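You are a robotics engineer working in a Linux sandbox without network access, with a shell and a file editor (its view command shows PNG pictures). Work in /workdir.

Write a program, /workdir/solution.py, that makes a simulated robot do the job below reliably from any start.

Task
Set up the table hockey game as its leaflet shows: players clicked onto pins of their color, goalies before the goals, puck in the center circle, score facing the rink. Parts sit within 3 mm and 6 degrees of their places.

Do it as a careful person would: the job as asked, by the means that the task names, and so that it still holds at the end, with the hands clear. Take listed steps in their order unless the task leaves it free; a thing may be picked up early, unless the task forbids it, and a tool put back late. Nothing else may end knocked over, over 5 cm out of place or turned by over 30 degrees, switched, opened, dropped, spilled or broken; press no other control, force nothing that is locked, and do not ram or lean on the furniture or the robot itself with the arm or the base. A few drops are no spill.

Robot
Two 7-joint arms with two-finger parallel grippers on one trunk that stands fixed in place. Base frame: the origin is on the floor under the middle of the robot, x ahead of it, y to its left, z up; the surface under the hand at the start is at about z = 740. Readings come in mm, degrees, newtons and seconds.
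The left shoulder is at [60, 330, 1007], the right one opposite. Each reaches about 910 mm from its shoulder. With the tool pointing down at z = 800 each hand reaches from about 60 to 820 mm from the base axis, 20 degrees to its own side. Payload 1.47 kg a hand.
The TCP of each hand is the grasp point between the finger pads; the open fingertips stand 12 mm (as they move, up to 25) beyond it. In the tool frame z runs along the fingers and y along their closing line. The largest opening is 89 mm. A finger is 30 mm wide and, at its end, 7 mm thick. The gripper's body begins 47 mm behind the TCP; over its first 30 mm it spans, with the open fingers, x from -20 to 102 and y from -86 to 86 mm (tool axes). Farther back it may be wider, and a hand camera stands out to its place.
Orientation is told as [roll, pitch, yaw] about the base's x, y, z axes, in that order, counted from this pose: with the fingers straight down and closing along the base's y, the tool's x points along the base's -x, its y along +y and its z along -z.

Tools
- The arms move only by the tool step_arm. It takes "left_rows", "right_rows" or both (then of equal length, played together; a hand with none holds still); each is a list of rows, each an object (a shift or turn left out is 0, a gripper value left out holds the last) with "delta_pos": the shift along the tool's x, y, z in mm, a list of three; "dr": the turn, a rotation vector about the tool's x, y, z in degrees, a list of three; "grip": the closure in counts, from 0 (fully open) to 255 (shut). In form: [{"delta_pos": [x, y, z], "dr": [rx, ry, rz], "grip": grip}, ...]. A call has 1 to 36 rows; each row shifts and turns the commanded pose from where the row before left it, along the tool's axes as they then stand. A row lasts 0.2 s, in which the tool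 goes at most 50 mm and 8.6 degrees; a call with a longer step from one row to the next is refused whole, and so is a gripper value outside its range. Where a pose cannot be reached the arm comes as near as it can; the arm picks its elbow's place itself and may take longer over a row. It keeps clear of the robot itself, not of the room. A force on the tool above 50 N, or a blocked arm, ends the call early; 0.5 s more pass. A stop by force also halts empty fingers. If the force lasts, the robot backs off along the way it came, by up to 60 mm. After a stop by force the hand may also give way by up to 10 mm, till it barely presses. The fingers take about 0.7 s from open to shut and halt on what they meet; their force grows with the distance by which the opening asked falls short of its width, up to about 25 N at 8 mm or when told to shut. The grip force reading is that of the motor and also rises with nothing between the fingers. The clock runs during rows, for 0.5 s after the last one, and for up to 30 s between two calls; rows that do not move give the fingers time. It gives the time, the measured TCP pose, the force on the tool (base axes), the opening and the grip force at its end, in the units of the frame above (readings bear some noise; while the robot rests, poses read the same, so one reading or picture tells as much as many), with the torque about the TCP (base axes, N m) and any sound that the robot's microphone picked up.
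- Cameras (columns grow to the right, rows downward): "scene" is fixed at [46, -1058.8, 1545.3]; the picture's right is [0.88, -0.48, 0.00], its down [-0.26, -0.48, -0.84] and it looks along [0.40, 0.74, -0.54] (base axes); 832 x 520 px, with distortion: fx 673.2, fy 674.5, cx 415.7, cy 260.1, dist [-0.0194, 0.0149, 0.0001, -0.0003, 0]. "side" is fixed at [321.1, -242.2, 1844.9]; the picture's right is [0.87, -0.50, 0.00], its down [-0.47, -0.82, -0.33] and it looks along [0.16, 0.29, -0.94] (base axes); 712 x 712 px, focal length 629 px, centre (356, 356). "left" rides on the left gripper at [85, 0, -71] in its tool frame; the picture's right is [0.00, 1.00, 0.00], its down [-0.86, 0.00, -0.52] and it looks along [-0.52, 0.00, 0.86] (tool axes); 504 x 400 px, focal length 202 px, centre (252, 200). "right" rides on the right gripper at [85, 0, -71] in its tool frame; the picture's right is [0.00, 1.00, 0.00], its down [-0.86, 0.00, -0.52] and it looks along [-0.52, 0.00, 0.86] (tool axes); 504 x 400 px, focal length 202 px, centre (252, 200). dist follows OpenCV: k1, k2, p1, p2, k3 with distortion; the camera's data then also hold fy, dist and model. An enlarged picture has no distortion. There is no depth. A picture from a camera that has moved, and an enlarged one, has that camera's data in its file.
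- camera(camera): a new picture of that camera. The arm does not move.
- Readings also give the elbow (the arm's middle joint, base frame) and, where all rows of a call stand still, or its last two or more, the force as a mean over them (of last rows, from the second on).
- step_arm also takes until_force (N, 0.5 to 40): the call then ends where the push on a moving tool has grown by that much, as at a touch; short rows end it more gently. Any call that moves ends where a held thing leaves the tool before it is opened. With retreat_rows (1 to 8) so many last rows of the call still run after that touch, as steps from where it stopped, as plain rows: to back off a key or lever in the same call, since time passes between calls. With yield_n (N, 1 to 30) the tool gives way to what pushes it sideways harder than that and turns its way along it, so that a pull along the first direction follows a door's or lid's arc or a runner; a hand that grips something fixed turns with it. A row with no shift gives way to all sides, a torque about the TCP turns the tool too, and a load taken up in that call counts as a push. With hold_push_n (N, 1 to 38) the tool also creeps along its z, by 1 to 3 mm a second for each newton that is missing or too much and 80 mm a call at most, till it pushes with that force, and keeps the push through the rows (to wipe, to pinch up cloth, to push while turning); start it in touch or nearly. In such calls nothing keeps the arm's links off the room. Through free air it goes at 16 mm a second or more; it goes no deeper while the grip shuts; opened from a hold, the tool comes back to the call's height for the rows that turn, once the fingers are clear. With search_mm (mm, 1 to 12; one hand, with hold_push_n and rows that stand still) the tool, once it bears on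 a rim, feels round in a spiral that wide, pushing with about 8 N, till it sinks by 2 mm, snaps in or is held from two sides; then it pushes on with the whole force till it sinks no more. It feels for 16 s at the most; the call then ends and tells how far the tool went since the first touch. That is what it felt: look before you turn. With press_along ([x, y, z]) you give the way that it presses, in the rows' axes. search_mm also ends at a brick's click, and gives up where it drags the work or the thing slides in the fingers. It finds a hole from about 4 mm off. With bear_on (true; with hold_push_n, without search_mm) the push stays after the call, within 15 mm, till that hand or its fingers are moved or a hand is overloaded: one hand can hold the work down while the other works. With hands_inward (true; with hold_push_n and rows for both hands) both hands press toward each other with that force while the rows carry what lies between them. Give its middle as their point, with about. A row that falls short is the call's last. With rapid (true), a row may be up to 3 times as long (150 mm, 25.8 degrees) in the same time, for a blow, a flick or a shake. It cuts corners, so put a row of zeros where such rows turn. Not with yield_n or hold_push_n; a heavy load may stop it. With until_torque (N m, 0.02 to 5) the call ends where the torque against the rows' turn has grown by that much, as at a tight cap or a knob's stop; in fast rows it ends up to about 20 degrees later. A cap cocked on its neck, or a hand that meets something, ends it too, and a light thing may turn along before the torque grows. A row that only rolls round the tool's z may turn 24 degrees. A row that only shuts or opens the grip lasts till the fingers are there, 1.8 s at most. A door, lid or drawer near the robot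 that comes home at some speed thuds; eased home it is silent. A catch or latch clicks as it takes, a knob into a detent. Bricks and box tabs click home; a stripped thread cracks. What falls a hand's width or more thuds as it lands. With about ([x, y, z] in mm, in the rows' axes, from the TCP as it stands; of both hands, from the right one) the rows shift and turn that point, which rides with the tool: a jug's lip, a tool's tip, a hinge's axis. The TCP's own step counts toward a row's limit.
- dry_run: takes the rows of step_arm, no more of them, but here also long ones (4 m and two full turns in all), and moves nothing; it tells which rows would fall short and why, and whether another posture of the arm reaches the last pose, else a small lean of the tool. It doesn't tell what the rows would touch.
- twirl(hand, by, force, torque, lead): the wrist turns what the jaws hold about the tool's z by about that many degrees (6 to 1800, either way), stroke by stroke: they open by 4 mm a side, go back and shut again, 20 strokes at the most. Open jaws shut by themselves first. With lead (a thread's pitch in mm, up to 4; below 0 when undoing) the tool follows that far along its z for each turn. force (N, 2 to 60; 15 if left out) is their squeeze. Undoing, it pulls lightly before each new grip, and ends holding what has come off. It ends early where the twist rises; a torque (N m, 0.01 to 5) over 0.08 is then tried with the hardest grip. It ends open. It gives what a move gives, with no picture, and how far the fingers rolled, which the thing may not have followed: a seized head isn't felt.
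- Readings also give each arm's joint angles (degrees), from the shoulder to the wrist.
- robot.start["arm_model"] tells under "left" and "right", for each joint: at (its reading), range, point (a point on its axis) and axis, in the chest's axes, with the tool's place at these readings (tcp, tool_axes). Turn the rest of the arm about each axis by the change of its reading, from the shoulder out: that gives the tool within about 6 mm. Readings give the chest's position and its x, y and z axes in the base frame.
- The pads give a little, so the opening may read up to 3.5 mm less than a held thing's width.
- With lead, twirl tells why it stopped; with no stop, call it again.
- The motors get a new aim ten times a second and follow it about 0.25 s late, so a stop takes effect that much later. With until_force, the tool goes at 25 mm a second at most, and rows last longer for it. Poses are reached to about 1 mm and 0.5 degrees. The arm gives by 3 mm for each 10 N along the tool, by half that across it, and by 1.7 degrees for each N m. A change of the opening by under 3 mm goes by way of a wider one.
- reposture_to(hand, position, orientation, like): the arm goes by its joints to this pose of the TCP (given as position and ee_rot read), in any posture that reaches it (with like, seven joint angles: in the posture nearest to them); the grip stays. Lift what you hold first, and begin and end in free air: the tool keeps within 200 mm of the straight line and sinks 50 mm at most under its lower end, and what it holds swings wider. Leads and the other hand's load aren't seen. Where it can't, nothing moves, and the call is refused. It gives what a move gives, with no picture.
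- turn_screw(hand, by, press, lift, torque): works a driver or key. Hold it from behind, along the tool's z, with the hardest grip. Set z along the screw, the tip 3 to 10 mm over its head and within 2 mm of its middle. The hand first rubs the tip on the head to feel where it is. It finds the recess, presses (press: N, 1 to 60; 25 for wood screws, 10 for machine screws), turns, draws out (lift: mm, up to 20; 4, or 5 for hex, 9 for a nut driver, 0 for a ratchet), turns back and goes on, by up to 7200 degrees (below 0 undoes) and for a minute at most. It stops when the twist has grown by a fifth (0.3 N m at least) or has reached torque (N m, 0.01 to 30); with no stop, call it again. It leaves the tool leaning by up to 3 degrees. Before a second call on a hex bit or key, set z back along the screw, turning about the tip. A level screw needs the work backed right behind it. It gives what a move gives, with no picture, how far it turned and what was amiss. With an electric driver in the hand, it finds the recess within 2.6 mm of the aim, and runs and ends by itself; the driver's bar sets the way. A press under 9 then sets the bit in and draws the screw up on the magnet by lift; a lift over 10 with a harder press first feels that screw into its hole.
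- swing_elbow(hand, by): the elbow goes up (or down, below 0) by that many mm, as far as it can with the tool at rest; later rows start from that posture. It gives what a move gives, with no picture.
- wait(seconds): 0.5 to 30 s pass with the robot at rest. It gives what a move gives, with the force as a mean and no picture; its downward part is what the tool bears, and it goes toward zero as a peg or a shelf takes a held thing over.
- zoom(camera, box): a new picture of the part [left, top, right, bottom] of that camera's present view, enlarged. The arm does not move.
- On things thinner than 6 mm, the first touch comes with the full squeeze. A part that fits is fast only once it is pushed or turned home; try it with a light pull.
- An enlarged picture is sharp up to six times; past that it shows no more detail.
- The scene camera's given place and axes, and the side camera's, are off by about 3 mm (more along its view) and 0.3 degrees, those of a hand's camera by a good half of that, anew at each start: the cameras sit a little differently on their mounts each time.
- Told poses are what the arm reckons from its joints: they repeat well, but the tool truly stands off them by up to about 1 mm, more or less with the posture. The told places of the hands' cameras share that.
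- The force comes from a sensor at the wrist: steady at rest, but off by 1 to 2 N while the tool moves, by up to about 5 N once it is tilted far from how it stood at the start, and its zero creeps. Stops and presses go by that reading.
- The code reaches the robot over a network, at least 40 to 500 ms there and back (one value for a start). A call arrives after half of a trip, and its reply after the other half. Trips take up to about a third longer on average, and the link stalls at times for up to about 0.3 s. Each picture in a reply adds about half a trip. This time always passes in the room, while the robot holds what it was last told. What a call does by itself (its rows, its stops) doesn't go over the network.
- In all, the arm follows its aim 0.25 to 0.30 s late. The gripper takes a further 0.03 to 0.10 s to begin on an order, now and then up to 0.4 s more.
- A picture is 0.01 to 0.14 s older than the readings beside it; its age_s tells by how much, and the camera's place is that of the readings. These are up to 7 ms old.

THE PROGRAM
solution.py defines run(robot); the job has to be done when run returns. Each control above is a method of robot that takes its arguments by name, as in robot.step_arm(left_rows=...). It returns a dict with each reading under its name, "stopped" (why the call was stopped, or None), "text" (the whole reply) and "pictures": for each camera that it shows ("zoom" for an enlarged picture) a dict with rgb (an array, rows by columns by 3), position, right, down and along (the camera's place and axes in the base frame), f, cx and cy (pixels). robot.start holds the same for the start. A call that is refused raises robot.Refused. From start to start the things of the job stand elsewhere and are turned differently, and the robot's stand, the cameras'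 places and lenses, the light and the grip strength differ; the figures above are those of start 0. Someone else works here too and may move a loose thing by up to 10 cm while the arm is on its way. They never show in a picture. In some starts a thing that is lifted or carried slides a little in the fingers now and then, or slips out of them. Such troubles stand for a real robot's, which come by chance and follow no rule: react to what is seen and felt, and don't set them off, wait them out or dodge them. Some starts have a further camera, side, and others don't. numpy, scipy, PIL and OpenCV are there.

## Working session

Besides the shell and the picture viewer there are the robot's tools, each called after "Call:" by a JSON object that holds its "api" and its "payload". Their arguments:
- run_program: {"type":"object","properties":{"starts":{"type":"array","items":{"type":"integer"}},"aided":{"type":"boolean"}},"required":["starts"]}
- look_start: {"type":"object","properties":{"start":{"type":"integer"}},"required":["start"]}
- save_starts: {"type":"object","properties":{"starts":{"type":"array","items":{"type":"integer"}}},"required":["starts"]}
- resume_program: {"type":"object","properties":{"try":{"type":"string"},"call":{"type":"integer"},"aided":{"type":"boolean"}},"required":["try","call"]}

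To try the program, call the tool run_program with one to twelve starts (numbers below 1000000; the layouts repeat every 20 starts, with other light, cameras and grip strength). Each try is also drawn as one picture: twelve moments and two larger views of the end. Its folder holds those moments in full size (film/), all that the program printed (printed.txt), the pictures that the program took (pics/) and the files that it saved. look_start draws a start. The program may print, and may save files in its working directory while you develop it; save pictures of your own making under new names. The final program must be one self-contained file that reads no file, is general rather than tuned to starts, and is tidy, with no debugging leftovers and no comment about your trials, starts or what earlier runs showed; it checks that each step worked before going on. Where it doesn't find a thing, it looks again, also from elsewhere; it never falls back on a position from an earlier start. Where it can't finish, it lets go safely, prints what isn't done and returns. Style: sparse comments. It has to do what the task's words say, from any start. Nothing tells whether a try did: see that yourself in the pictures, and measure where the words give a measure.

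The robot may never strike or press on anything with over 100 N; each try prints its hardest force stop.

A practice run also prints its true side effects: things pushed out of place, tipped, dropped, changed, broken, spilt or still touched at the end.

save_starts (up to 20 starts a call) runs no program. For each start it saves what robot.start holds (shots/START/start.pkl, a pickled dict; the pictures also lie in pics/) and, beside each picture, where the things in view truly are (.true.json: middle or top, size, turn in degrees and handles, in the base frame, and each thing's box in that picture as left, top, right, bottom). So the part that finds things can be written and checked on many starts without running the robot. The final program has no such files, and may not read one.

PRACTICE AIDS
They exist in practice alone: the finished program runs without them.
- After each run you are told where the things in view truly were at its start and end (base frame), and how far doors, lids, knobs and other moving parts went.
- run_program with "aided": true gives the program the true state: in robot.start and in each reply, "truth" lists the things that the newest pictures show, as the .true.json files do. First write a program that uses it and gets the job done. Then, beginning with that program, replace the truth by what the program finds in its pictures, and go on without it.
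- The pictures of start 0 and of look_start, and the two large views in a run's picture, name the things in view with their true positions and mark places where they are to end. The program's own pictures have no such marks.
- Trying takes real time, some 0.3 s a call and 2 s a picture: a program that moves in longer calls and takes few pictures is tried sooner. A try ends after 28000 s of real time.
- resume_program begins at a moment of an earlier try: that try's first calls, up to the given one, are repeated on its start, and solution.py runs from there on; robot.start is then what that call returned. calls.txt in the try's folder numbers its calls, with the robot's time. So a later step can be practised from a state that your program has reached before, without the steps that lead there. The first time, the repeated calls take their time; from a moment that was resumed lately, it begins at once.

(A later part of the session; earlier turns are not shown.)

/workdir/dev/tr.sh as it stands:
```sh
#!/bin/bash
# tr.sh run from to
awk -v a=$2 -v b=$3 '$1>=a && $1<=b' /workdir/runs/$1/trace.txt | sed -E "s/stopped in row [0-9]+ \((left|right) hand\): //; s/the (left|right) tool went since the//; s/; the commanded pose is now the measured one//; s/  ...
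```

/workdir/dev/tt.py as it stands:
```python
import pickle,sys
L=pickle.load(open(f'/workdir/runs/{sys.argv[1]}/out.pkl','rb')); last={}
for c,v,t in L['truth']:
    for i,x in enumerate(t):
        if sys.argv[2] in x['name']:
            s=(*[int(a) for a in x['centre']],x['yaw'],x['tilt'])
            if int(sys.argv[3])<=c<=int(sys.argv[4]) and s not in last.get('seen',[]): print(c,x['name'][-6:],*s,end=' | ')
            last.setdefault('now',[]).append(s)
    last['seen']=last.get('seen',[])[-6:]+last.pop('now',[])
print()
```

Call:
{"api": "run_program", "payload": {"starts": [37,38,55,56,41,42,46,52,43,57], "aided": true}}

```text
start 37: the program ran to its end; ended at 1150 s after 460 calls; force stops 0; side effects: none; picture: runs/025_start37/film.png
truly, at the start (base frame, mm): toy goal middle [328.0, 375.0, 759.0], turned -75.0 degrees; end screen middle [631.0, 300.0, 778.0], turned -90.0 degrees; scoreboard post middle [593.0, -369.0, 795.0], turned -91.0 degrees; toy goal middle [720.0, -300.0, 759.0], turned 14.0 degrees; end screen middle [581.0, 300.0, 778.0], turned -90.0 degrees; scoreboard post middle [595.0, -313.0, 795.0], turned -91.0 degrees; toy scoreboard middle [500.0, -409.0, 763.0], turned 80.0 degrees; toy puck middle [719.0, 297.0, 745.0], turned 48.0 degrees; purple toy goalie middle [286.0, 161.0, 772.0], turned -158.0 degrees; purple toy skater middle [328.0, 247.0, 772.0], turned -127.0 degrees; purple toy skater middle [517.0, 309.0, 772.0], turned 42.0 degrees; purple toy skater middle [428.0, 372.0, 772.0], turned 128.0 degrees; purple toy skater middle [435.0, 295.0, 772.0], turned 164.0 degrees; purple toy skater middle [390.0, 242.0, 772.0], turned -33.0 degrees; orange toy goalie middle [743.0, -372.0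, 772.0], turned -98.0 degrees; orange toy skater middle [308.0, -218.0, 772.0], turned -53.0 degrees
truly, at the end (base frame, mm): toy goal middle [469.0, 147.0, 775.0], turned -90.0 degrees; end screen middle [469.0, 181.0, 799.0], turned 0.0 degrees; scoreboard post middle [585.0, 20.0, 810.0], turned 90.0 degrees; toy goal middle [469.0, -188.0, 775.0], turned 90.0 degrees; end screen middle [469.0, -222.0, 799.0], turned -180.0 degrees; scoreboard post middle [585.0, -60.0, 810.0], turned 90.0 degrees; toy scoreboard middle [585.0, -20.0, 867.0], turned -90.0 degrees; toy puck middle [469.0, -22.0, 761.0], turned 72.0 degrees; purple toy goalie middle [465.0, 103.0, 788.0], turned -89.0 degrees; purple toy skater middle [523.0, 70.0, 788.0], turned -89.0 degrees; purple toy skater middle [465.0, 20.0, 788.0], turned -89.0 degrees; purple toy skater middle [407.0, 69.0, 788.0], turned -89.0 degrees; purple toy skater middle [539.0, -56.0, 788.0], turned -89.0 degrees; purple toy skater middle [391.0, -56.0, 788.0], turned -92.0 degrees; orange toy goalie middle [465.0, -149.0, 788.0], turned -89.0 degrees; orange toy skater middle [391.0, 11.0, 788.0], turned -89.0 degrees
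The game is set up.

start 38: the program ran to its end; ended at 423 s after 234 calls; force stops 0; side effects: none; picture: runs/025_start38/film.png
truly, at the start (base frame, mm): toy goal middle [286.0, 0.0, 759.0], turned 48.0 degrees; end screen middle [667.0, 259.0, 778.0], turned -101.0 degrees; scoreboard post middle [573.0, -423.0, 795.0], turned -86.0 degrees; toy goal middle [637.0, -181.0, 759.0], turned -173.0 degrees; end screen middle [618.0, 268.0, 778.0], turned -101.0 degrees; scoreboard post middle [569.0, -367.0, 795.0], turned -86.0 degrees; toy scoreboard middle [315.0, -462.0, 763.0], turned -174.0 degrees; toy puck middle [439.0, 177.0, 745.0], turned -113.0 degrees; purple toy goalie middle [338.0, 301.0, 772.0], turned 24.0 degrees; purple toy skater middle [337.0, 236.0, 772.0], turned -171.0 degrees; purple toy skater middle [534.0, 389.0, 772.0], turned -105.0 degrees; purple toy skater middle [275.0, 319.0, 772.0], turned -137.0 degrees; purple toy skater middle [283.0, 382.0, 772.0], turned 130.0 degrees; purple toy skater middle [436.0, 333.0, 772.0], turned 108.0 degrees; orange toy goalie middle [668.0, -451.0, 772.0], turned -174.0 degrees; orange toy skater middle [648.0, -351.0, 772.0], turned 100.0 degrees
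truly, at the end (base frame, mm): toy goal middle [470.0, 97.0, 775.0], turned -90.0 degrees; end screen middle [667.0, 259.0, 778.0], turned -101.0 degrees; scoreboard post middle [573.0, -423.0, 795.0], turned -86.0 degrees; toy goal middle [623.0, -234.0, 759.0], turned -172.0 degrees; end screen middle [618.0, 268.0, 778.0], turned -101.0 degrees; scoreboard post middle [569.0, -367.0, 795.0], turned -86.0 degrees; toy scoreboard middle [315.0, -462.0, 763.0], turned -174.0 degrees; toy puck middle [439.0, 177.0, 745.0], turned -113.0 degrees; purple toy goalie middle [338.0, 301.0, 772.0], turned 24.0 degrees; purple toy skater middle [337.0, 236.0, 772.0], turned -171.0 degrees; purple toy skater middle [534.0, 389.0, 772.0], turned -105.0 degrees; purple toy skater middle [275.0, 319.0, 772.0], turned -137.0 degrees; purple toy skater middle [283.0, 382.0, 772.0], turned 130.0 degrees; purple toy skater middle [436.0, 333.0, 772.0], turned 108.0 degrees; orange toy goalie middle [668.0, -451.0, 772.0], turned -174.0 degrees; orange toy skater middle [648.0, -351.0, 772.0], turned 100.0 degrees
Looking again: the goal could not be gripped.
Not done: goal, purple goalie, purple skater, purple skater, purple skater, purple skater, purple skater, orange goalie, orange skater, orange skater, orange skater, orange skater, orange skater, puck, end screen, end screen, post, post, scoreboard

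start 55: the program ran to its end; ended at 1216 s after 490 calls; force stops 0; side effects: none; picture: runs/025_start55/film.png
truly, at the start (base frame, mm): toy goal middle [722.0, 221.0, 759.0], turned 73.0 degrees; end screen middle [621.0, 213.0, 778.0], turned -93.0 degrees; scoreboard post middle [610.0, -489.0, 795.0], turned -94.0 degrees; toy goal middle [533.0, -545.0, 759.0], turned -169.0 degrees; end screen middle [571.0, 215.0, 778.0], turned -93.0 degrees; scoreboard post middle [615.0, -433.0, 795.0], turned -94.0 degrees; toy scoreboard middle [722.0, -478.0, 763.0], turned -131.0 degrees; toy puck middle [773.0, 124.0, 745.0], turned -94.0 degrees; purple toy goalie middle [297.0, 301.0, 772.0], turned 11.0 degrees; purple toy skater middle [449.0, 243.0, 772.0], turned -31.0 degrees; purple toy skater middle [283.0, -42.0, 772.0], turned -142.0 degrees; purple toy skater middle [682.0, 93.0, 772.0], turned 161.0 degrees; purple toy skater middle [322.0, 197.0, 772.0], turned 157.0 degrees; purple toy skater middle [466.0, 154.0, 772.0], turned -127.0 degrees; orange toy goalie middle [317.0, -505.0, 772.0], turned 81.0 degrees; orange toy skater middle [336.0, -407.0, 772.0], turned 146.0 degrees
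truly, at the end (base frame, mm): toy goal middle [469.0, 47.0, 775.0], turned -90.0 degrees; end screen middle [469.0, 81.0, 799.0], turned 180.0 degrees; scoreboard post middle [585.0, -81.0, 810.0], turned 90.0 degrees; toy goal middle [468.0, -287.0, 775.0], turned 90.0 degrees; end screen middle [469.0, -322.0, 799.0], turned 0.0 degrees; scoreboard post middle [585.0, -161.0, 810.0], turned 90.0 degrees; toy scoreboard middle [585.0, -121.0, 867.0], turned -90.0 degrees; toy puck middle [468.0, -121.0, 761.0], turned 176.0 degrees; purple toy goalie middle [465.0, 3.0, 788.0], turned -90.0 degrees; purple toy skater middle [407.0, -30.0, 788.0], turned -90.0 degrees; purple toy skater middle [539.0, -157.0, 788.0], turned -90.0 degrees; purple toy skater middle [523.0, -31.0, 788.0], turned -89.0 degrees; purple toy skater middle [391.0, -156.0, 788.0], turned -89.0 degrees; purple toy skater middle [465.0, -80.0, 788.0], turned -89.0 degrees; orange toy goalie middle [465.0, -249.0, 788.0], turned -88.0 degrees; orange toy skater middle [465.0, -166.0, 788.0], turned -89.0 degrees
The game is set up.

start 56: the program ran to its end; ended at 937 s after 423 calls; force stops 0; side effects: none; picture: runs/025_start56/film.png
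truly, at the start (base frame, mm): toy goal middle [434.0, 270.0, 759.0], turned 166.0 degrees; end screen middle [565.0, 197.0, 778.0], turned -100.0 degrees; scoreboard post middle [673.0, -413.0, 795.0], turned -63.0 degrees; toy goal middle [477.0, -403.0, 759.0], turned -41.0 degrees; end screen middle [516.0, 205.0, 778.0], turned -100.0 degrees; scoreboard post middle [648.0, -363.0, 795.0], turned -63.0 degrees; toy scoreboard middle [558.0, -443.0, 763.0], turned -103.0 degrees; toy puck middle [253.0, 122.0, 745.0], turned 105.0 degrees; purple toy goalie middle [294.0, 56.0, 772.0], turned -25.0 degrees; purple toy skater middle [296.0, -32.0, 772.0], turned -130.0 degrees; purple toy skater middle [286.0, 233.0, 772.0], turned -28.0 degrees; purple toy skater middle [421.0, 174.0, 772.0], turned 164.0 degrees; purple toy skater middle [344.0, 132.0, 772.0], turned -125.0 degrees; purple toy skater middle [573.0, 314.0, 772.0], turned -31.0 degrees; orange toy goalie middle [619.0, -548.0, 772.0], turned -75.0 degrees; orange toy skater middle [267.0, -159.0, 772.0], turned 174.0 degrees
truly, at the end (base frame, mm): toy goal middle [469.0, 47.0, 775.0], turned -90.0 degrees; end screen middle [468.0, 81.0, 799.0], turned -180.0 degrees; scoreboard post middle [585.0, -80.0, 810.0], turned 91.0 degrees; toy goal middle [469.0, -288.0, 775.0], turned 90.0 degrees; end screen middle [468.0, -322.0, 799.0], turned -180.0 degrees; scoreboard post middle [585.0, -160.0, 810.0], turned 90.0 degrees; toy scoreboard middle [585.0, -120.0, 867.0], turned -90.0 degrees; toy puck middle [469.0, -120.0, 761.0], turned 15.0 degrees; purple toy goalie middle [465.0, 3.0, 788.0], turned -89.0 degrees; purple toy skater middle [465.0, -80.0, 788.0], turned -89.0 degrees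; purple toy skater middle [539.0, -157.0, 788.0], turned -89.0 degrees; purple toy skater middle [391.0, -157.0, 788.0], turned -89.0 degrees; purple toy skater middle [523.0, -31.0, 788.0], turned -89.0 degrees; purple toy skater middle [407.0, -31.0, 788.0], turned -89.0 degrees; orange toy goalie middle [465.0, -249.0, 788.0], turned -90.0 degrees; orange toy skater middle [465.0, -166.0, 788.0], turned -88.0 degrees
The game is set up.

start 41: the program ran to its end; ended at 1476 s after 634 calls; force stops 0; side effects: none; picture: runs/025_start41/film.png
truly, at the start (base frame, mm): toy goal middle [454.0, 161.0, 759.0], turned -97.0 degrees; end screen middle [608.0, 241.0, 778.0], turned -85.0 degrees; scoreboard post middle [646.0, -469.0, 795.0], turned -123.0 degrees; toy goal middle [320.0, -517.0, 759.0], turned -119.0 degrees; end screen middle [558.0, 236.0, 778.0], turned -85.0 degrees; scoreboard post middle [677.0, -422.0, 795.0], turned -123.0 degrees; toy scoreboard middle [558.0, -437.0, 763.0], turned -76.0 degrees; toy puck middle [491.0, 256.0, 745.0], turned 79.0 degrees; purple toy goalie middle [298.0, 31.0, 772.0], turned 154.0 degrees; purple toy skater middle [440.0, 273.0, 772.0], turned -108.0 degrees; purple toy skater middle [691.0, 185.0, 772.0], turned -177.0 degrees; purple toy skater middle [389.0, 216.0, 772.0], turned -89.0 degrees; purple toy skater middle [340.0, 264.0, 772.0], turned 26.0 degrees; purple toy skater middle [324.0, 133.0, 772.0], turned -151.0 degrees; orange toy goalie middle [363.0, -406.0, 772.0], turned -94.0 degrees; orange toy skater middle [455.0, -388.0, 772.0], turned 70.0 degrees
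truly, at the end (base frame, mm): toy goal middle [470.0, 47.0, 775.0], turned -90.0 degrees; end screen middle [469.0, 82.0, 799.0], turned 180.0 degrees; scoreboard post middle [585.0, -81.0, 810.0], turned 90.0 degrees; toy goal middle [468.0, -288.0, 775.0], turned 90.0 degrees; end screen middle [468.0, -322.0, 799.0], turned 0.0 degrees; scoreboard post middle [585.0, -161.0, 810.0], turned 91.0 degrees; toy scoreboard middle [585.0, -121.0, 867.0], turned -90.0 degrees; toy puck middle [469.0, -120.0, 761.0], turned -11.0 degrees; purple toy goalie middle [466.0, 4.0, 788.0], turned -90.0 degrees; purple toy skater middle [465.0, -79.0, 788.0], turned -90.0 degrees; purple toy skater middle [407.0, -30.0, 788.0], turned -90.0 degrees; purple toy skater middle [539.0, -157.0, 788.0], turned -88.0 degrees; purple toy skater middle [391.0, -156.0, 788.0], turned -89.0 degrees; purple toy skater middle [523.0, -31.0, 788.0], turned -90.0 degrees; orange toy goalie middle [465.0, -249.0, 788.0], turned -88.0 degrees; orange toy skater middle [391.0, -88.0, 788.0], turned -89.0 degrees
Looking again: the puck could not be gripped.
The game is set up.

start 42: the program ran to its end; ended at 513 s after 280 calls; force stops 0; side effects: none; picture: runs/025_start42/film.png
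truly, at the start (base frame, mm): toy goal middle [342.0, 322.0, 759.0], turned 178.0 degrees; end screen middle [551.0, 372.0, 778.0], turned -90.0 degrees; scoreboard post middle [495.0, -278.0, 795.0], turned -88.0 degrees; toy goal middle [233.0, -194.0, 759.0], turned 158.0 degrees; end screen middle [501.0, 372.0, 778.0], turned -90.0 degrees; scoreboard post middle [492.0, -222.0, 795.0], turned -88.0 degrees; toy scoreboard middle [567.0, -302.0, 763.0], turned 98.0 degrees; toy puck middle [439.0, 479.0, 745.0], turned 146.0 degrees; purple toy goalie middle [243.0, 44.0, 772.0], turned -147.0 degrees; purple toy skater middle [298.0, 424.0, 772.0], turned 122.0 degrees; purple toy skater middle [499.0, 485.0, 772.0], turned 15.0 degrees; purple toy skater middle [246.0, 298.0, 772.0], turned -93.0 degrees; purple toy skater middle [646.0, 321.0, 772.0], turned 53.0 degrees; purple toy skater middle [251.0, 239.0, 772.0], turned -66.0 degrees; orange toy goalie middle [317.0, -270.0, 772.0], turned 132.0 degrees; orange toy skater middle [655.0, -227.0, 772.0], turned -3.0 degrees
truly, at the end (base frame, mm): toy goal middle [288.0, 324.0, 756.0], turned -4.0 degrees; end screen middle [553.0, 373.0, 778.0], turned -90.0 degrees; scoreboard post middle [496.0, -277.0, 795.0], turned -88.0 degrees; toy goal middle [292.0, -225.0, 759.0], turned 165.0 degrees; end screen middle [501.0, 372.0, 778.0], turned -90.0 degrees; scoreboard post middle [493.0, -222.0, 795.0], turned -87.0 degrees; toy scoreboard middle [567.0, -302.0, 763.0], turned 97.0 degrees; toy puck middle [439.0, 479.0, 745.0], turned 146.0 degrees; purple toy goalie middle [245.0, 45.0, 772.0], turned -153.0 degrees; purple toy skater middle [298.0, 423.0, 772.0], turned 117.0 degrees;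 purple toy skater middle [480.0, 458.0, 750.0], turned -32.0 degrees; purple toy skater middle [246.0, 298.0, 772.0], turned -93.0 degrees; purple toy skater middle [646.0, 321.0, 772.0], turned 53.0 degrees; purple toy skater middle [251.0, 239.0, 772.0], turned -67.0 degrees; orange toy goalie middle [317.0, -270.0, 772.0], turned 132.0 degrees; orange toy skater middle [666.0, -179.0, 753.0], turned -6.0 degrees
Not done: goal, goal, purple goalie, purple skater, purple skater, purple skater, purple skater, purple skater, orange goalie, orange skater, orange skater, orange skater, orange skater, orange skater, puck, end screen, end screen, post, post, scoreboard

start 46: the program ran to its end; ended at 523 s after 292 calls; force stops 0; side effects: none; picture: runs/025_start46/film.png
truly, at the start (base frame, mm): toy goal middle [529.0, 418.0, 759.0], turned 96.0 degrees; end screen middle [633.0, 297.0, 778.0], turned -90.0 degrees; scoreboard post middle [674.0, -402.0, 795.0], turned -79.0 degrees; toy goal middle [504.0, -379.0, 759.0], turned -112.0 degrees; end screen middle [583.0, 297.0, 778.0], turned -90.0 degrees; scoreboard post middle [663.0, -347.0, 795.0], turned -79.0 degrees; toy scoreboard middle [596.0, -356.0, 763.0], turned 90.0 degrees; toy puck middle [716.0, 287.0, 745.0], turned -168.0 degrees; purple toy goalie middle [430.0, 224.0, 772.0], turned 88.0 degrees; purple toy skater middle [759.0, 206.0, 772.0], turned 61.0 degrees; purple toy skater middle [438.0, 354.0, 772.0], turned -3.0 degrees; purple toy skater middle [489.0, 261.0, 772.0], turned 169.0 degrees; purple toy skater middle [386.0, 357.0, 772.0], turned -137.0 degrees; purple toy skater middle [348.0, 109.0, 772.0], turned -74.0 degrees; orange toy goalie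 middle [373.0, -289.0, 772.0], turned -31.0 degrees; orange toy skater middle [335.0, -393.0, 772.0], turned 74.0 degrees
truly, at the end (base frame, mm): toy goal middle [528.0, 427.0, 759.0], turned 109.0 degrees; end screen middle [633.0, 297.0, 778.0], turned -90.0 degrees; scoreboard post middle [675.0, -402.0, 795.0], turned -87.0 degrees; toy goal middle [514.0, -363.0, 752.0], turned 69.0 degrees; end screen middle [583.0, 297.0, 778.0], turned -90.0 degrees; scoreboard post middle [663.0, -347.0, 795.0], turned -78.0 degrees; toy scoreboard middle [598.0, -351.0, 763.0], turned 90.0 degrees; toy puck middle [717.0, 286.0, 745.0], turned -163.0 degrees; purple toy goalie middle [430.0, 225.0, 772.0], turned 88.0 degrees; purple toy skater middle [759.0, 206.0, 772.0], turned 58.0 degrees; purple toy skater middle [438.0, 354.0, 772.0], turned -3.0 degrees; purple toy skater middle [489.0, 261.0, 772.0], turned 169.0 degrees; purple toy skater middle [386.0, 358.0, 772.0], turned -144.0 degrees; purple toy skater middle [376.0, 142.0, 753.0], turned -26.0 degrees; orange toy goalie middle [373.0, -289.0, 772.0], turned -31.0 degrees; orange toy skater middle [334.0, -393.0, 772.0], turned 74.0 degrees
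Not done: goal, goal, purple goalie, purple skater, purple skater, purple skater, purple skater, purple skater, orange goalie, orange skater, orange skater, orange skater, orange skater, orange skater, puck, end screen, end screen, post, post, scoreboard

start 52: the program ran to its end; ended at 522 s after 283 calls; force stops 0; side effects: th goal0 on the floor; picture: runs/025_start52/film.png
truly, at the start (base frame, mm): toy goal middle [391.0, 329.0, 759.0], turned 148.0 degrees; end screen middle [664.0, 331.0, 778.0], turned -107.0 degrees; scoreboard post middle [664.0, -406.0, 795.0], turned -82.0 degrees; toy goal middle [547.0, -393.0, 759.0], turned 179.0 degrees; end screen middle [616.0, 345.0, 778.0], turned -107.0 degrees; scoreboard post middle [656.0, -351.0, 795.0], turned -82.0 degrees; toy scoreboard middle [761.0, -338.0, 763.0], turned -64.0 degrees; toy puck middle [453.0, 355.0, 745.0], turned -172.0 degrees; purple toy goalie middle [333.0, -17.0, 772.0], turned -120.0 degrees; purple toy skater middle [360.0, 62.0, 772.0], turned -15.0 degrees; purple toy skater middle [496.0, 247.0, 772.0], turned 99.0 degrees; purple toy skater middle [510.0, 410.0, 772.0], turned 137.0 degrees; purple toy skater middle [338.0, 113.0, 772.0], turned 19.0 degrees; purple toy skater middle [337.0, 231.0, 772.0], turned 153.0 degrees; orange toy goalie middle [483.0, -459.0, 772.0], turned -73.0 degrees; orange toy skater middle [349.0, -89.0, 772.0], turned 121.0 degrees
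truly, at the end (base frame, mm): toy goal middle [238.0, 374.0, 16.0], turned -130.0 degrees; end screen middle [664.0, 331.0, 778.0], turned -107.0 degrees; scoreboard post middle [663.0, -406.0, 795.0], turned -71.0 degrees; toy goal middle [566.0, -394.0, 752.0], turned -2.0 degrees; end screen middle [616.0, 345.0, 778.0], turned -107.0 degrees; scoreboard post middle [656.0, -351.0, 795.0], turned -83.0 degrees; toy scoreboard middle [761.0, -338.0, 763.0], turned -64.0 degrees; toy puck middle [453.0, 357.0, 745.0], turned -172.0 degrees; purple toy goalie middle [333.0, -17.0, 772.0], turned -120.0 degrees; purple toy skater middle [361.0, 62.0, 772.0], turned 12.0 degrees; purple toy skater middle [547.0, 243.0, 750.0], turned 90.0 degrees; purple toy skater middle [509.0, 410.0, 772.0], turned 137.0 degrees; purple toy skater middle [337.0, 113.0, 772.0], turned 3.0 degrees; purple toy skater middle [337.0, 231.0, 772.0], turned 153.0 degrees; orange toy goalie middle [483.0, -459.0, 772.0], turned -71.0 degrees; orange toy skater middle [349.0, -89.0, 772.0], turned 121.0 degrees
Not done: goal, goal, purple goalie, purple skater, purple skater, purple skater, purple skater, purple skater, orange goalie, orange skater, orange skater, orange skater, orange skater, orange skater, puck, end screen, end screen, post, post, scoreboard

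start 43: the program ran to its end; ended at 514 s after 290 calls; force stops 0; side effects: none; picture: runs/025_start43/film.png
truly, at the start (base frame, mm): toy goal middle [517.0, 208.0, 759.0], turned -138.0 degrees; end screen middle [655.0, 195.0, 778.0], turned -96.0 degrees; scoreboard post middle [655.0, -483.0, 795.0], turned -90.0 degrees; toy goal middle [554.0, -519.0, 759.0], turned 172.0 degrees; end screen middle [606.0, 200.0, 778.0], turned -96.0 degrees; scoreboard post middle [655.0, -427.0, 795.0], turned -90.0 degrees; toy scoreboard middle [805.0, -379.0, 763.0], turned -14.0 degrees; toy puck middle [803.0, 190.0, 745.0], turned 138.0 degrees; purple toy goalie middle [627.0, 303.0, 772.0], turned -6.0 degrees; purple toy skater middle [815.0, 276.0, 772.0], turned -159.0 degrees; purple toy skater middle [348.0, 9.0, 772.0], turned -73.0 degrees; purple toy skater middle [351.0, 79.0, 772.0], turned 161.0 degrees; purple toy skater middle [444.0, 279.0, 772.0], turned 58.0 degrees; purple toy skater middle [337.0, 276.0, 772.0], turned 144.0 degrees; orange toy goalie middle [708.0, -358.0, 772.0], turned 145.0 degrees; orange toy skater middle [497.0, -375.0, 772.0], turned 124.0 degrees
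truly, at the end (base frame, mm): toy goal middle [543.0, 211.0, 752.0], turned 29.0 degrees; end screen middle [659.0, 194.0, 778.0], turned -96.0 degrees; scoreboard post middle [657.0, -483.0, 795.0], turned -90.0 degrees; toy goal middle [566.0, -518.0, 752.0], turned -9.0 degrees; end screen middle [606.0, 200.0, 778.0], turned -96.0 degrees; scoreboard post middle [656.0, -427.0, 795.0], turned -89.0 degrees; toy scoreboard middle [808.0, -369.0, 763.0], turned -6.0 degrees; toy puck middle [787.0, 189.0, 745.0], turned 155.0 degrees; purple toy goalie middle [627.0, 303.0, 772.0], turned -6.0 degrees; purple toy skater middle [815.0, 275.0, 772.0], turned -149.0 degrees; purple toy skater middle [348.0, 9.0, 772.0], turned -63.0 degrees; purple toy skater middle [351.0, 79.0, 772.0], turned 148.0 degrees; purple toy skater middle [444.0, 279.0, 772.0], turned 58.0 degrees; purple toy skater middle [337.0, 276.0, 772.0], turned 144.0 degrees; orange toy goalie middle [708.0, -356.0, 772.0], turned 145.0 degrees; orange toy skater middle [498.0, -379.0, 772.0], turned 127.0 degrees
Not done: goal, goal, purple goalie, purple skater, purple skater, purple skater, purple skater, purple skater, orange goalie, orange skater, orange skater, orange skater, orange skater, orange skater, puck, end screen, end screen, post, post, scoreboard

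start 57: the program ran to its end; ended at 944 s after 432 calls; force stops 0; side effects: none; picture: runs/025_start57/film.png
truly, at the start (base frame, mm): toy goal middle [329.0, 375.0, 759.0], turned -75.0 degrees; end screen middle [631.0, 300.0, 778.0], turned -90.0 degrees; scoreboard post middle [593.0, -369.0, 795.0], turned -91.0 degrees; toy goal middle [720.0, -300.0, 759.0], turned 14.0 degrees; end screen middle [581.0, 300.0, 778.0], turned -90.0 degrees; scoreboard post middle [595.0, -313.0, 795.0], turned -91.0 degrees; toy scoreboard middle [500.0, -409.0, 763.0], turned 80.0 degrees; toy puck middle [719.0, 296.0, 745.0], turned 48.0 degrees; purple toy goalie middle [287.0, 161.0, 772.0], turned -158.0 degrees; purple toy skater middle [328.0, 246.0, 772.0], turned -127.0 degrees; purple toy skater middle [518.0, 308.0, 772.0], turned 42.0 degrees; purple toy skater middle [428.0, 372.0, 772.0], turned 128.0 degrees; purple toy skater middle [435.0, 295.0, 772.0], turned 164.0 degrees; purple toy skater middle [390.0, 242.0, 772.0], turned -33.0 degrees; orange toy goalie middle [742.0, -372.0, 772.0], turned -98.0 degrees; orange toy skater middle [308.0, -218.0, 772.0], turned -53.0 degrees
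truly, at the end (base frame, mm): toy goal middle [469.0, -188.0, 775.0], turned 90.0 degrees; end screen middle [469.0, 181.0, 799.0], turned 0.0 degrees; scoreboard post middle [585.0, 20.0, 810.0], turned 91.0 degrees; toy goal middle [469.0, 147.0, 775.0], turned -90.0 degrees; end screen middle [469.0, -222.0, 799.0], turned -180.0 degrees; scoreboard post middle [585.0, -60.0, 810.0], turned 90.0 degrees; toy scoreboard middle [585.0, -20.0, 867.0], turned -90.0 degrees; toy puck middle [470.0, -21.0, 761.0], turned 75.0 degrees; purple toy goalie middle [465.0, 104.0, 788.0], turned -89.0 degrees; purple toy skater middle [407.0, 70.0, 788.0], turned -91.0 degrees; purple toy skater middle [523.0, 70.0, 788.0], turned -89.0 degrees; purple toy skater middle [539.0, -56.0, 788.0], turned -89.0 degrees; purple toy skater middle [391.0, -56.0, 788.0], turned -89.0 degrees; purple toy skater middle [465.0, 21.0, 788.0], turned -89.0 degrees; orange toy goalie middle [465.0, -148.0, 788.0], turned -89.0 degrees; orange toy skater middle [523.0, -115.0, 788.0], turned -87.0 degrees
The game is set up.
```

```bash
cd /workdir; export OMP_NUM_THREADS=1 OPENBLAS_NUM_THREADS=1; dev/tr.sh 025_start38 80 240 220; python3 dev/tt.py 025_start38 "toy goal" 0 240 | cut -c1-900
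```

```text
 84 132.3 FOUND 27 lacking [] 48s
 84 132.3 MOVE goal left cost 0.4 from [292.9 8. 740.1] yaw 48.7 lean 0.0 to [469.1 84.5 756.2] yaw -89.8 lean 0.0 depth 8 grip [ 0. 0. 33.6] spin 0 tilt 0 w 65.4 (75, 75) 0s
 87 172.6 rec confirm goal v 47 [ 0.8 1.5 -0.1] 0.65
 90 178.8 width 65.3 J [ 15 10 37 144 -13 28 -68] drift 14
 94 189.7 fit measure_load goal v 48 [ 0.1 -0. -0.3 -0. 1.2 0.2] 0.69
 94 189.7 fit measure_rink rink v 48 [ 0.3 1. 0.5 -0. 0. 0.1] 0.41
 96 194.8 {until_force: 12} [470.0, 84.7, 789.9] [-0.5, 0.3, 1.0] 65.3 FORCE got
 96 194.8 seat True [ 0.6 -0.8 -0. ] 65.3
 99 197.7 fit verify goal v 49 [ 0.6 -0.8 0.1 0.1 -0. 0.1] 0.53
 99 197.7 fit measure_rink rink v 49 [ 0.1 0.2 0.4 -0. -0. 0. ] 0.59
 99 197.7 MOVE goal right cost 1.3 from [ 624.3 -183. 740. ] yaw -173.5 lean 0.0 to [ 470.5 -224.9 756.2] yaw 90.2 lean 0.0 depth 8 grip [ 1.5 0. 33.5] spin 0 tilt 10 w 65.4 (81, 75) 0s
 101 205.3 reposture_to {hand: left} [209.6, 590.2, 1080.0] [-0.1, 0.0, 0.2] 74.4 
 103 211.0 rec confirm goal v 50 [-0.1 0.2 -0.3] 0.63
 105 214.9 {until_force: 4} [623.0, -182.9, 793.9] [0.1, 0.1, 0.7] 80.9 FORCE got
 106 216.6 SETBACK the goal could not be gripped (array([ 636.5, -181.5, 759.2]),)
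 116 232.1 fit <genexpr> rink v 51 [-0.9 -0.2 -0.1 0. 0. -0.3] 0.43
 116 232.1 fit <genexpr> rink v 51 [-0.9 -0.2 -0.1 0. 0. -0.3] 0.43
 116 232.1 rec refresh goal v 51 [ -0.7 -0.8 172.7] 0.01
 116 232.1 FOUND 27 lacking [] 2s
 116 232.1 NO MOVE
 146 283.2 reposture_to {hand: right} [209.7, -589.8, 1080.1] [-0.2, 0.2, 0.3] 88.8 
 174 317.2 rec refresh screen holder v 57 [-0.3 -0.2 0.1] 0.69
 174 317.2 rec refresh end screen v 57 [-0.3 0. 0.2] 0.73
 174 317.2 rec refresh end screen v 57 [-0.1 -0.6 0.4] 0.67
 174 317.2 rec refresh post holder v 57 [ 0.3 -0.3 -0.1] 0.43
 174 317.2 rec refresh post v 57 [-0. -0.2 0. ] 0.77
 174 317.2 rec refresh post v 57 [ 0.2 -0.1 -0. ] 0.71
 174 317.2 rec refresh goal v 57 [-0.1 -0.7 -0.2] 0.47
 174 317.2 rec refresh purple skater v 57 [-0.5 -0.2 0. ] 0.58
 174 317.2 rec refresh purple skater v 57 [0.1 0.1 1. ] 0.56
 174 317.2 rec refresh purple skater v 57 [-0.4 -0.1 1.2] 0.52
 174 317.2 rec refresh purple skater v 57 [0.2 0.1 2.4] 0.46
 174 317.2 rec refresh purple skater v 57 [-0.4 -0. -0. ] 0.54
 174 317.2 rec refresh purple goalie v 57 [-0.2 -0. 0.4] 0.50
 174 317.2 rec refresh orange skater v 57 [-0. -0.2 -1.5] 0.61
 174 317.2 rec refresh orange skater v 57 [-0.3 -0. 0.4] 0.55
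 174 317.2 rec refresh orange skater v 57 [-0. -0.1 1.3] 0.58
 174 317.2 rec refresh orange skater v 57 [-0.4 -0.2 -0.4] 0.61
 174 317.2 rec refresh orange goalie v 57 [-0.1 -0.2 0.6] 0.63
 174 317.2 rec refresh orange skater v 57 [-0. -0. -0.8] 0.62
 174 317.2 rec refresh scoreboard v 57 [-0.1 0. 0. ] 0.68
 174 317.2 rec refresh puck v 57 [0.2 0.3 0. ] 0.94
 174 317.2 rec refresh goal v 57 [ 0.2 0.2 -179.8] 0.49
 174 317.2 FOUND 27 lacking [] 0s
 174 317.2 NO MOVE
 204 371.1 reposture_to {hand: left} [210.0, 589.9, 1079.6] [-0.2, 0.1, 0.2] 88.4 
 232 404.6 rec refresh screen holder v 93 [ 0.1 0.2 -0. ] 0.78
 232 404.6 rec refresh end screen v 93 [ 0. -0.5 0.2] 0.73
 232 404.6 rec refresh end screen v 93 [-0. 0.1 -0. ] 0.65
 232 404.6 rec refresh post holder v 93 [-0.2 -0.1 0.1] 0.48
 232 404.6 rec refresh post v 93 [-0.2 0. 0. ] 0.79
 232 404.6 rec refresh post v 93 [-0.3 0. -0. ] 0.71
 232 404.6 rec refresh goal v 93 [ 0.3 -0.8 -0.1] 0.46
 232 404.6 rec refresh purple skater v 93 [ 0.9 -0. -0.2] 0.53
 232 404.6 rec refresh purple skater v 93 [-0.1 0.3 -3. ] 0.55
 232 404.6 rec refresh purple skater v 93 [ 0.5 0.2 -0. ] 0.53
 232 404.6 rec refresh purple skater v 93 [ 0.5 0. -2.5] 0.53
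 232 404.6 rec refresh purple skater v 93 [ 0.7 0.3 -0.6] 0.56
 232 404.6 rec refresh purple goalie v 93 [ 0.3 0.1 -0.8] 0.56
 232 404.6 rec refresh orange skater v 93 [-0. -0.1 0.3] 0.67
 232 404.6 rec refresh orange skater v 93 [0.3 0. 0.2] 0.65
 232 404.6 rec refresh orange skater v 93 [-0.3 0.1 -1.5] 0.59
 232 404.6 rec refresh orange skater v 93 [ 0.5 -0.1 1.2] 0.60
 232 404.6 rec refresh orange goalie v 93 [-0.1 -0.2 -0.2] 0.67
 232 404.6 rec refresh orange skater v 93 [0. 0.2 0.6] 0.59
 232 404.6 rec refresh scoreboard v 93 [0.1 0. 0. ] 0.75
 232 404.6 rec refresh puck v 93 [-0.2 0.1 0. ] 0.98
 232 404.6 rec refresh goal v 93 [ 0.1 0. -0.5] 0.60
 232 404.6 FOUND 27 lacking [] 0s
 232 404.6 NO MOVE
 234 423.0 reposture_to {hand: right} [209.6, -590.3, 1079.6] [0.0, -0.1, 0.2] 88.8 
 234 423.0 END cpu 97s
1 y goal 286 0 759 48.0 0 | 1 y goal 637 -181 759 -173.0 0 | 1 goalie 338 301 772 24.0 0 | 1 goalie 668 -451 772 -174.0 0 | 90 y goal 285 0 759 48.0 0 | 91 y goal 285 0 804 48.0 0 | 92 y goal 470 96 838 -91.0 1 | 93 y goal 469 96 808 -91.0 1 | 94 y goal 469 97 808 -91.0 1 | 95 y goal 470 97 808 -90.0 1 | 96 y goal 470 97 775 -90.0 0 | 104 y goal 622 -234 759 -172.0 0 | 105 y goal 623 -234 759 -172.0 0 | 
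```

```bash
cd /workdir; export OMP_NUM_THREADS=1 OPENBLAS_NUM_THREADS=1; for r in 42 46 52 43; do echo == $r; grep -E "DROP|SB " runs/025_start$r/trace.txt | sed -E 's/ +/ /g; s/array//' | cut -d' ' -f5- ; done; python3 dev/sum.py 025_start37 025_start55 025_start56 025_start41 025_start57 | grep -E "==|SETBACK|NOSEAT|OPENING|!s| post |FOUND" | cut -c1-420
```

```text
== 42
orange skater 15 v 47 (([ 11., 47., -19.]), 90, -6.0)
purple goalie 45 v 49 (([-2., 1., -0.]), 0, -153.0)
orange skater 45 v 51 (([272., 142., -19.]), 90, -6.0)
purple skater 25 v 53 (([ 0., 1., -0.]), 0, 117.0)
orange skater 35 v 55 (([281., 224., -19.]), 90, -6.0)
purple skater 35 v 57 (([-19., -27., -22.]), 90, -32.0)
orange skater 15 v 59 (([ 6., 314., -0.]), 0, -66.0)
purple skater 45 v 61 (([-1., -1., -0.]), 0, -67.0)
orange skater 35 v 63 (([458., 207., -19.]), 90, -6.0)
the goal is not where it was
goal 35 v 66 (([-54., 2., -3.]), 95, -4.0)
end screen 45 v 69 (([2., 1., 0.]), 5, -90.0)
post 35 v 71 (([0., 1., 0.]), 0, -88.0)
scoreboard 35 v 73 (([-1., 1., 0.]), 0, 97.0)
== 46
orange skater 25 v 47 (([-118., -97., -0.]), 0, 74.0)
purple skater 35 v 49 (([ 1., 1., -0.]), 0, 58.0)
purple skater 45 v 51 (([-2., 0., -0.]), 0, -144.0)
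purple skater 45 v 53 (([ 28., 32., -19.]), 94, -26.0)
orange skater 25 v 55 (([-166., 53., -0.]), 0, 74.0)
purple goalie 15 v 57 (([ 0., 3., -0.]), 0, 88.0)
orange skater 15 v 59 (([ 1., 0., -0.]), 0, 74.0)
orange skater 25 v 61 (([-425., -10., -0.]), 0, 74.0)
orange skater 25 v 63 (([ -8., -242., -0.]), 0, 74.0)
goal 25 v 65 (([-0., 9., -0.]), 0, 109.0)
goal 45 v 67 (([10., 16., -7.]), 106, 69.0)
puck 15 v 69 (([ 1., -1., 0.]), 0, -163.0)
end screen 35 v 71 (([ 0., -0., 0.]), 0, -90.0)
post 35 v 73 (([ 0., 0., -0.]), 0, -87.0)
scoreboard 35 v 75 (([ 1., 4., -0.]), 0, 90.0)
== 52
purple skater 25 v 47 (([ 52., -3., -22.]), 90, 90.0)
orange goalie 15 v 49 (([ 1., -2., -0.]), 0, -71.0)
orange skater 35 v 51 (([-152., 179., -0.]), 0, 121.0)
purple skater 45 v 53 (([ 2., 0., -0.]), 0, 12.0)
orange skater 15 v 55 (([-39., 312., -0.]), 0, 121.0)
purple skater 15 v 57 (([-0., 2., -0.]), 0, 137.0)
orange skater 35 v 59 (([-76., 247., -0.]), 0, 121.0)
purple skater 45 v 61 (([ 0., -0., -0.]), 0, 3.0)
orange skater 25 v 63 (([-92., 305., -0.]), 0, 121.0)
goal 45 v 65 (([19., -1., -7.]), 106, -2.0)
goal 35 v 67 (([ -57., -345., 13.]), 0, -120.0)
puck 35 v 69 (([1., 2., 0.]), 0, -172.0)
end screen 15 v 71 (([ 1., 1., -0.]), 0, -107.0)
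post 25 v 73 (([-1., 1., 0.]), 0, -71.0)
scoreboard 25 v 75 (([0., 1., 0.]), 0, -64.0)
== 43
orange skater 15 v 47 (([-1., -3., -0.]), 0, 127.0)
orange skater 35 v 49 (([-214., 101., -0.]), 0, 127.0)
purple goalie 45 v 51 (([ 2., -0., -0.]), 0, -6.0)
orange skater 15 v 53 (([121., 54., -0.]), 0, 127.0)
orange skater 35 v 55 (([ 60., 164., -0.]), 0, 127.0)
purple skater 45 v 57 (([-1., 0., -0.]), 0, 148.0)
purple skater 35 v 59 (([-1., -1., -0.]), 0, -63.0)
purple skater 15 v 61 (([-1., 0., -0.]), 0, -149.0)
orange goalie 15 v 63 (([-3., 3., -0.]), 0, 145.0)
goal 45 v 65 (([12., -1., -7.]), 106, -9.0)
goal 45 v 67 (([26., 3., -7.]), 106, 29.0)
puck 25 v 69 (([-17., 0., 0.]), 0, 155.0)
end screen 25 v 71 (([ 4., -0., 1.]), 8, -96.0)
post 15 v 73 (([ 0., -2., -0.]), 0, -90.0)
scoreboard 35 v 75 (([-1., 10., -0.]), 0, -6.0)
== 025_start37
 FOUND 27 lacking [] 51s
269 oskate r c0.0 t0 see[0.3 0.6 0.9] 0.59 w24.0 d17 H[3.7 0.7 0.3 -0.4 -4.6 3. ] 0.45 R(1.5,0.4) NOSEAT [-1.7 0.4 11.2] 24.0 w24.0 d20 H[1.7 -0.1 0.1 -0.5 -1.5 7.1] 0.48 R(0.8,0.4) SEARCH[-0.8, -0.4, -7.7] ok V(-1.1,0.2,5.5) 0.51 R(0.,0.2)
384 post r c0.2 t0 !repose see[0.8 -1.1 0. ] 0.84 w9.6 d22 H[-1.4 -0.4 -0.5 0.4 0.5 0. ] 0.67 R(0.2,-1.1) ok V(0.3,-0.,-0.) 0.67 R(0.7,-0.9)
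404 post r c0.0 t0 !repose see[0.6 0.9 -0. ] 0.30 w9.6 d25 H[-0. -0.5 -0.2 0.1 0.6 0. ] 0.64 R(-0.4,-0.) ok V(-0.1,0.9,-0.) 0.66 R(-0.5,-0.3)
422 scoreb r c0.0 t0 !repose see[0.5 -0. 0.1] 0.79 w22.0 d20 H[-2. -0.7 0.7 -0.1 0. -0.2] 0.80 R(0.2,0.3) ok V(0.1,-0.1,0.1) 0.79 R(-0.2,-0.5) FOUND 27 lacking [] 0s FOUND 27 lacking [] 0s !repose END cpu 83s
== 025_start55
 !repose FOUND 27 lacking [] 44s
95 goal r c18.7 t14 !repose see[-0.2 0.2 -0.1] 0.59 w68.8 d7 OPENING 68.8 65.6 [513.3, -547.2, 816.9] H[2.6 0.4 0.1 -0.5 -2.1 1. ] 0.63 R(1.4,-1.2) PRESS ok V(0.7,0.1,0.1) 0.60 R(0.8,-0.4)
356 post r c0.0 t0 see[-0.1 -0. 0. ] 0.82 w10.0 d55 H[-1.1 -0.6 -0.5 -0.2 0.6 0. ] 0.80 R(-1.3,1.7) ok V(-0.6,1.2,-0.) 0.80 R(-0.6,0.3)
372 post r c0.0 t0 see[-0.4 0. -0. ] 0.55 w9.6 d61 H[-1. -0.8 -0.3 0. 0.5 -0. ] 0.77 R(0.1,0.8) ok V(0.4,1.,-0.) 0.78 R(0.3,-0.3)
388 scoreb r c0.0 t0 see[0.4 1.5 -0.2] 0.50 w22.0 d48 H[-0.9 -0.7 0.7 -0.1 0.2 0.1] 0.84 R(0.7,0.8) ok V(-0.7,-0.4,0.) 0.78 R(-0.4,-0.6) FOUND 27 lacking [] 0s FOUND 27 lacking [] 0s
421 scoreb r c0.0 t0 see[-0.2 1. 0.1] 0.82 w22.0 d38 H[0.5 -0.8 0.4 0. -0.5 0.2] 0.82 R(0.6,0.5) ok V(-0.3,-0.3,0.) 0.81 R(-0.3,-0.6) FOUND 27 lacking [] 0s FOUND 27 lacking [] 0s
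455 scoreb r c0.0 t0 see[-1.9 0.7 -2.1] 0.85 w22.0 d34 H[0.2 -0.8 0.7 -0. -0. 0.1] 0.80 R(0.6,0.1) ok V(-0.8,-0.2,-0.1) 0.80 R(-0.8,-0.6) FOUND 27 lacking [] 0s FOUND 27 lacking [] 0s !repose END cpu 96s
== 025_start56
 !repose FOUND 27 lacking [] 47s
356 post r c0.0 t0 see[0.7 -0.3 0. ] 0.77 w9.6 d16 H[-0.9 -0.2 -0.2 0.1 -0.1 0. ] 0.76 R(0.2,0.6) ok V(0.1,0.7,-0.) 0.74 R(-0.1,-0.3)
372 post r c0.0 t0 see[0.5 -0.4 -0. ] 0.69 w9.6 d13 H[-1.9 -0.4 -0.5 0.2 0.5 -0. ] 0.77 R(-0.3,0.8) ok V(-0.1,0.6,-0.) 0.79 R(-0.3,-0.3)
388 scoreb r c0.0 t0 see[0.5 0. 0.2] 0.77 w22.1 d28 H[0.1 -0.5 0. -0.1 -0.3 -0.3] 0.73 R(0.7,0.9) ok V(-0.4,-0.7,-0.1) 0.84 R(0.1,-0.7) FOUND 27 lacking [] 0s FOUND 27 lacking [] 0s !repose END cpu 74s
== 025_start41
 !repose FOUND 27 lacking [] 47s
288 puck l c0.2 t0* see[-0.2 0.3 -0. ] 0.95 w0.0 d3 SETBACK the puck could not be gripped (array([490.8, 255.7,  FOUND 27 lacking [] 0s
369 end sc r c4.1 t20 !repose see[-0.3 0.5 -0.1] 0.75 w5.5 d66 H[-0.3 -0.2 0. -0. -0. -0.1] 0.73 R(-0.7,-0.4) NOSEAT [2.1 -1. 17.9] 5.5 w5.5 d38 H[1.3 -0.4 -0. 0.2 0. -0.3] 0.71 R(0.1,-0.1) NOSEAT [2.2 -0.9 17.7] 5.5 w5.5 d37 H[1. -0.5 0. -0. -0. -0.3] 0.65 R(-0.1,0.3) ok V(-1.7,-0.,-0.6) 0.77 R(0.,-0.1)
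495 post r c0.0 t0 !repose see[-0.5 0.5 0. ] 0.88 w9.7 d20 H[-1.3 0.5 -0.4 0.2 0.3 0. ] 0.81 R(-0.6,0.1) ok V(-0.4,0.9,-0.) 0.80 R(0.1,-0.1)
513 post r c0.0 t0 !repose see[-0.3 0. 0. ] 0.73 w9.7 d24 H[-1.9 -0.6 -0.4 -0.2 0.5 0. ] 0.73 R(0.1,-0.) ok V(0.2,0.9,-0.) 0.76 R(-0.2,-0.1)
531 scoreb r c0.0 t0 !repose see[-0.1 0.2 -0.2] 0.70 w22.0 d5 H[0.4 -0.1 0.3 -0.1 -0.4 0.1] 0.81 R(0.1,0.4) ok V(-0.5,0.4,-0.1) 0.79 R(-0.7,-0.) FOUND 27 lacking [] 0s FOUND 27 lacking [] 0s
566 scoreb r c0.0 t0 see[-0. 1.4 -0.2] 0.73 w22.0 d3 H[-0.1 -0.8 0.8 -0.1 0.1 0.2] 0.81 R(-0.1,0.2) ok V(0.6,0.2,-0.2) 0.78 R(-0.4,-0.) FOUND 27 lacking [] 0s FOUND 27 lacking [] 0s
599 scoreb r c0.0 t0 see[0.3 0.9 -0. ] 0.77 w22.0 d7 H[-0.7 -0.1 0.7 -0.1 0.1 0.1] 0.79 R(0.7,1.1) ok V(0.2,-0.3,-0.1) 0.79 R(-0.1,-0.6) FOUND 27 lacking [] 0s FOUND 27 lacking [] 0s !repose END cpu 91s
== 025_start57
 FOUND 27 lacking [] 44s
198 pgoali l c0.2 t0 see[0.1 -0.5 -0.7] 0.85 w24.0 d55 H[2.2 0.1 0.2 0. -0.4 1. ] 0.65 R(-0.3,-0.1) NOSEAT [-0.2 0.2 11.5] 24.0 w24.0 d11 H[-1. -0.1 -0.2 0.1 1.1 1. ] 0.70 R(-0.1,-0.2) ok V(-0.2,0.3,-0.3) 0.70 R(-0.7,0.)
234 oskate r c0.0 t0 see[0.4 0.4 0.1] 0.76 w24.0 d38 H[2.4 -0.9 0.4 -0.3 -1.1 0.8] 0.62 R(0.,-0.1) NOSEAT [0.7 -0.1 12.9] 24.0 w24.0 d3 H[-2.1 -1. -0.3 0.1 1.7 0.9] 0.66 R(0.,-0.2) ok V(-0.6,-0.2,-0.5) 0.69 R(-0.9,-0.4)
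359 post r c0.2 t0 see[0.3 0.1 0. ] 0.89 w9.7 d21 H[-0.8 -0.5 0. 0. -0.5 0. ] 0.74 R(-0.4,-1.) ok V(0.2,0.2,-0.) 0.76 R(0.6,-0.8)
377 post r c0.0 t0 !repose see[0.3 -0.2 0. ] 0.70 w9.7 d25 H[-0.3 -0.2 -0. 0.1 -0.4 0. ] 0.71 R(-0.,0.6) ok V(0.3,0.5,-0.) 0.81 R(-0.,-0.5)
395 scoreb r c0.0 t0 !repose see[0.5 -0.2 0.1] 0.77 w21.9 d20 H[-2.6 -0.9 0.9 -0.1 0.5 -0. ] 0.84 R(0.3,0.5) ok V(-0.3,-0.2,0.) 0.78 R(-0.3,-0.4) FOUND 27 lacking [] 0s FOUND 27 lacking [] 0s !repose END cpu 74s
```

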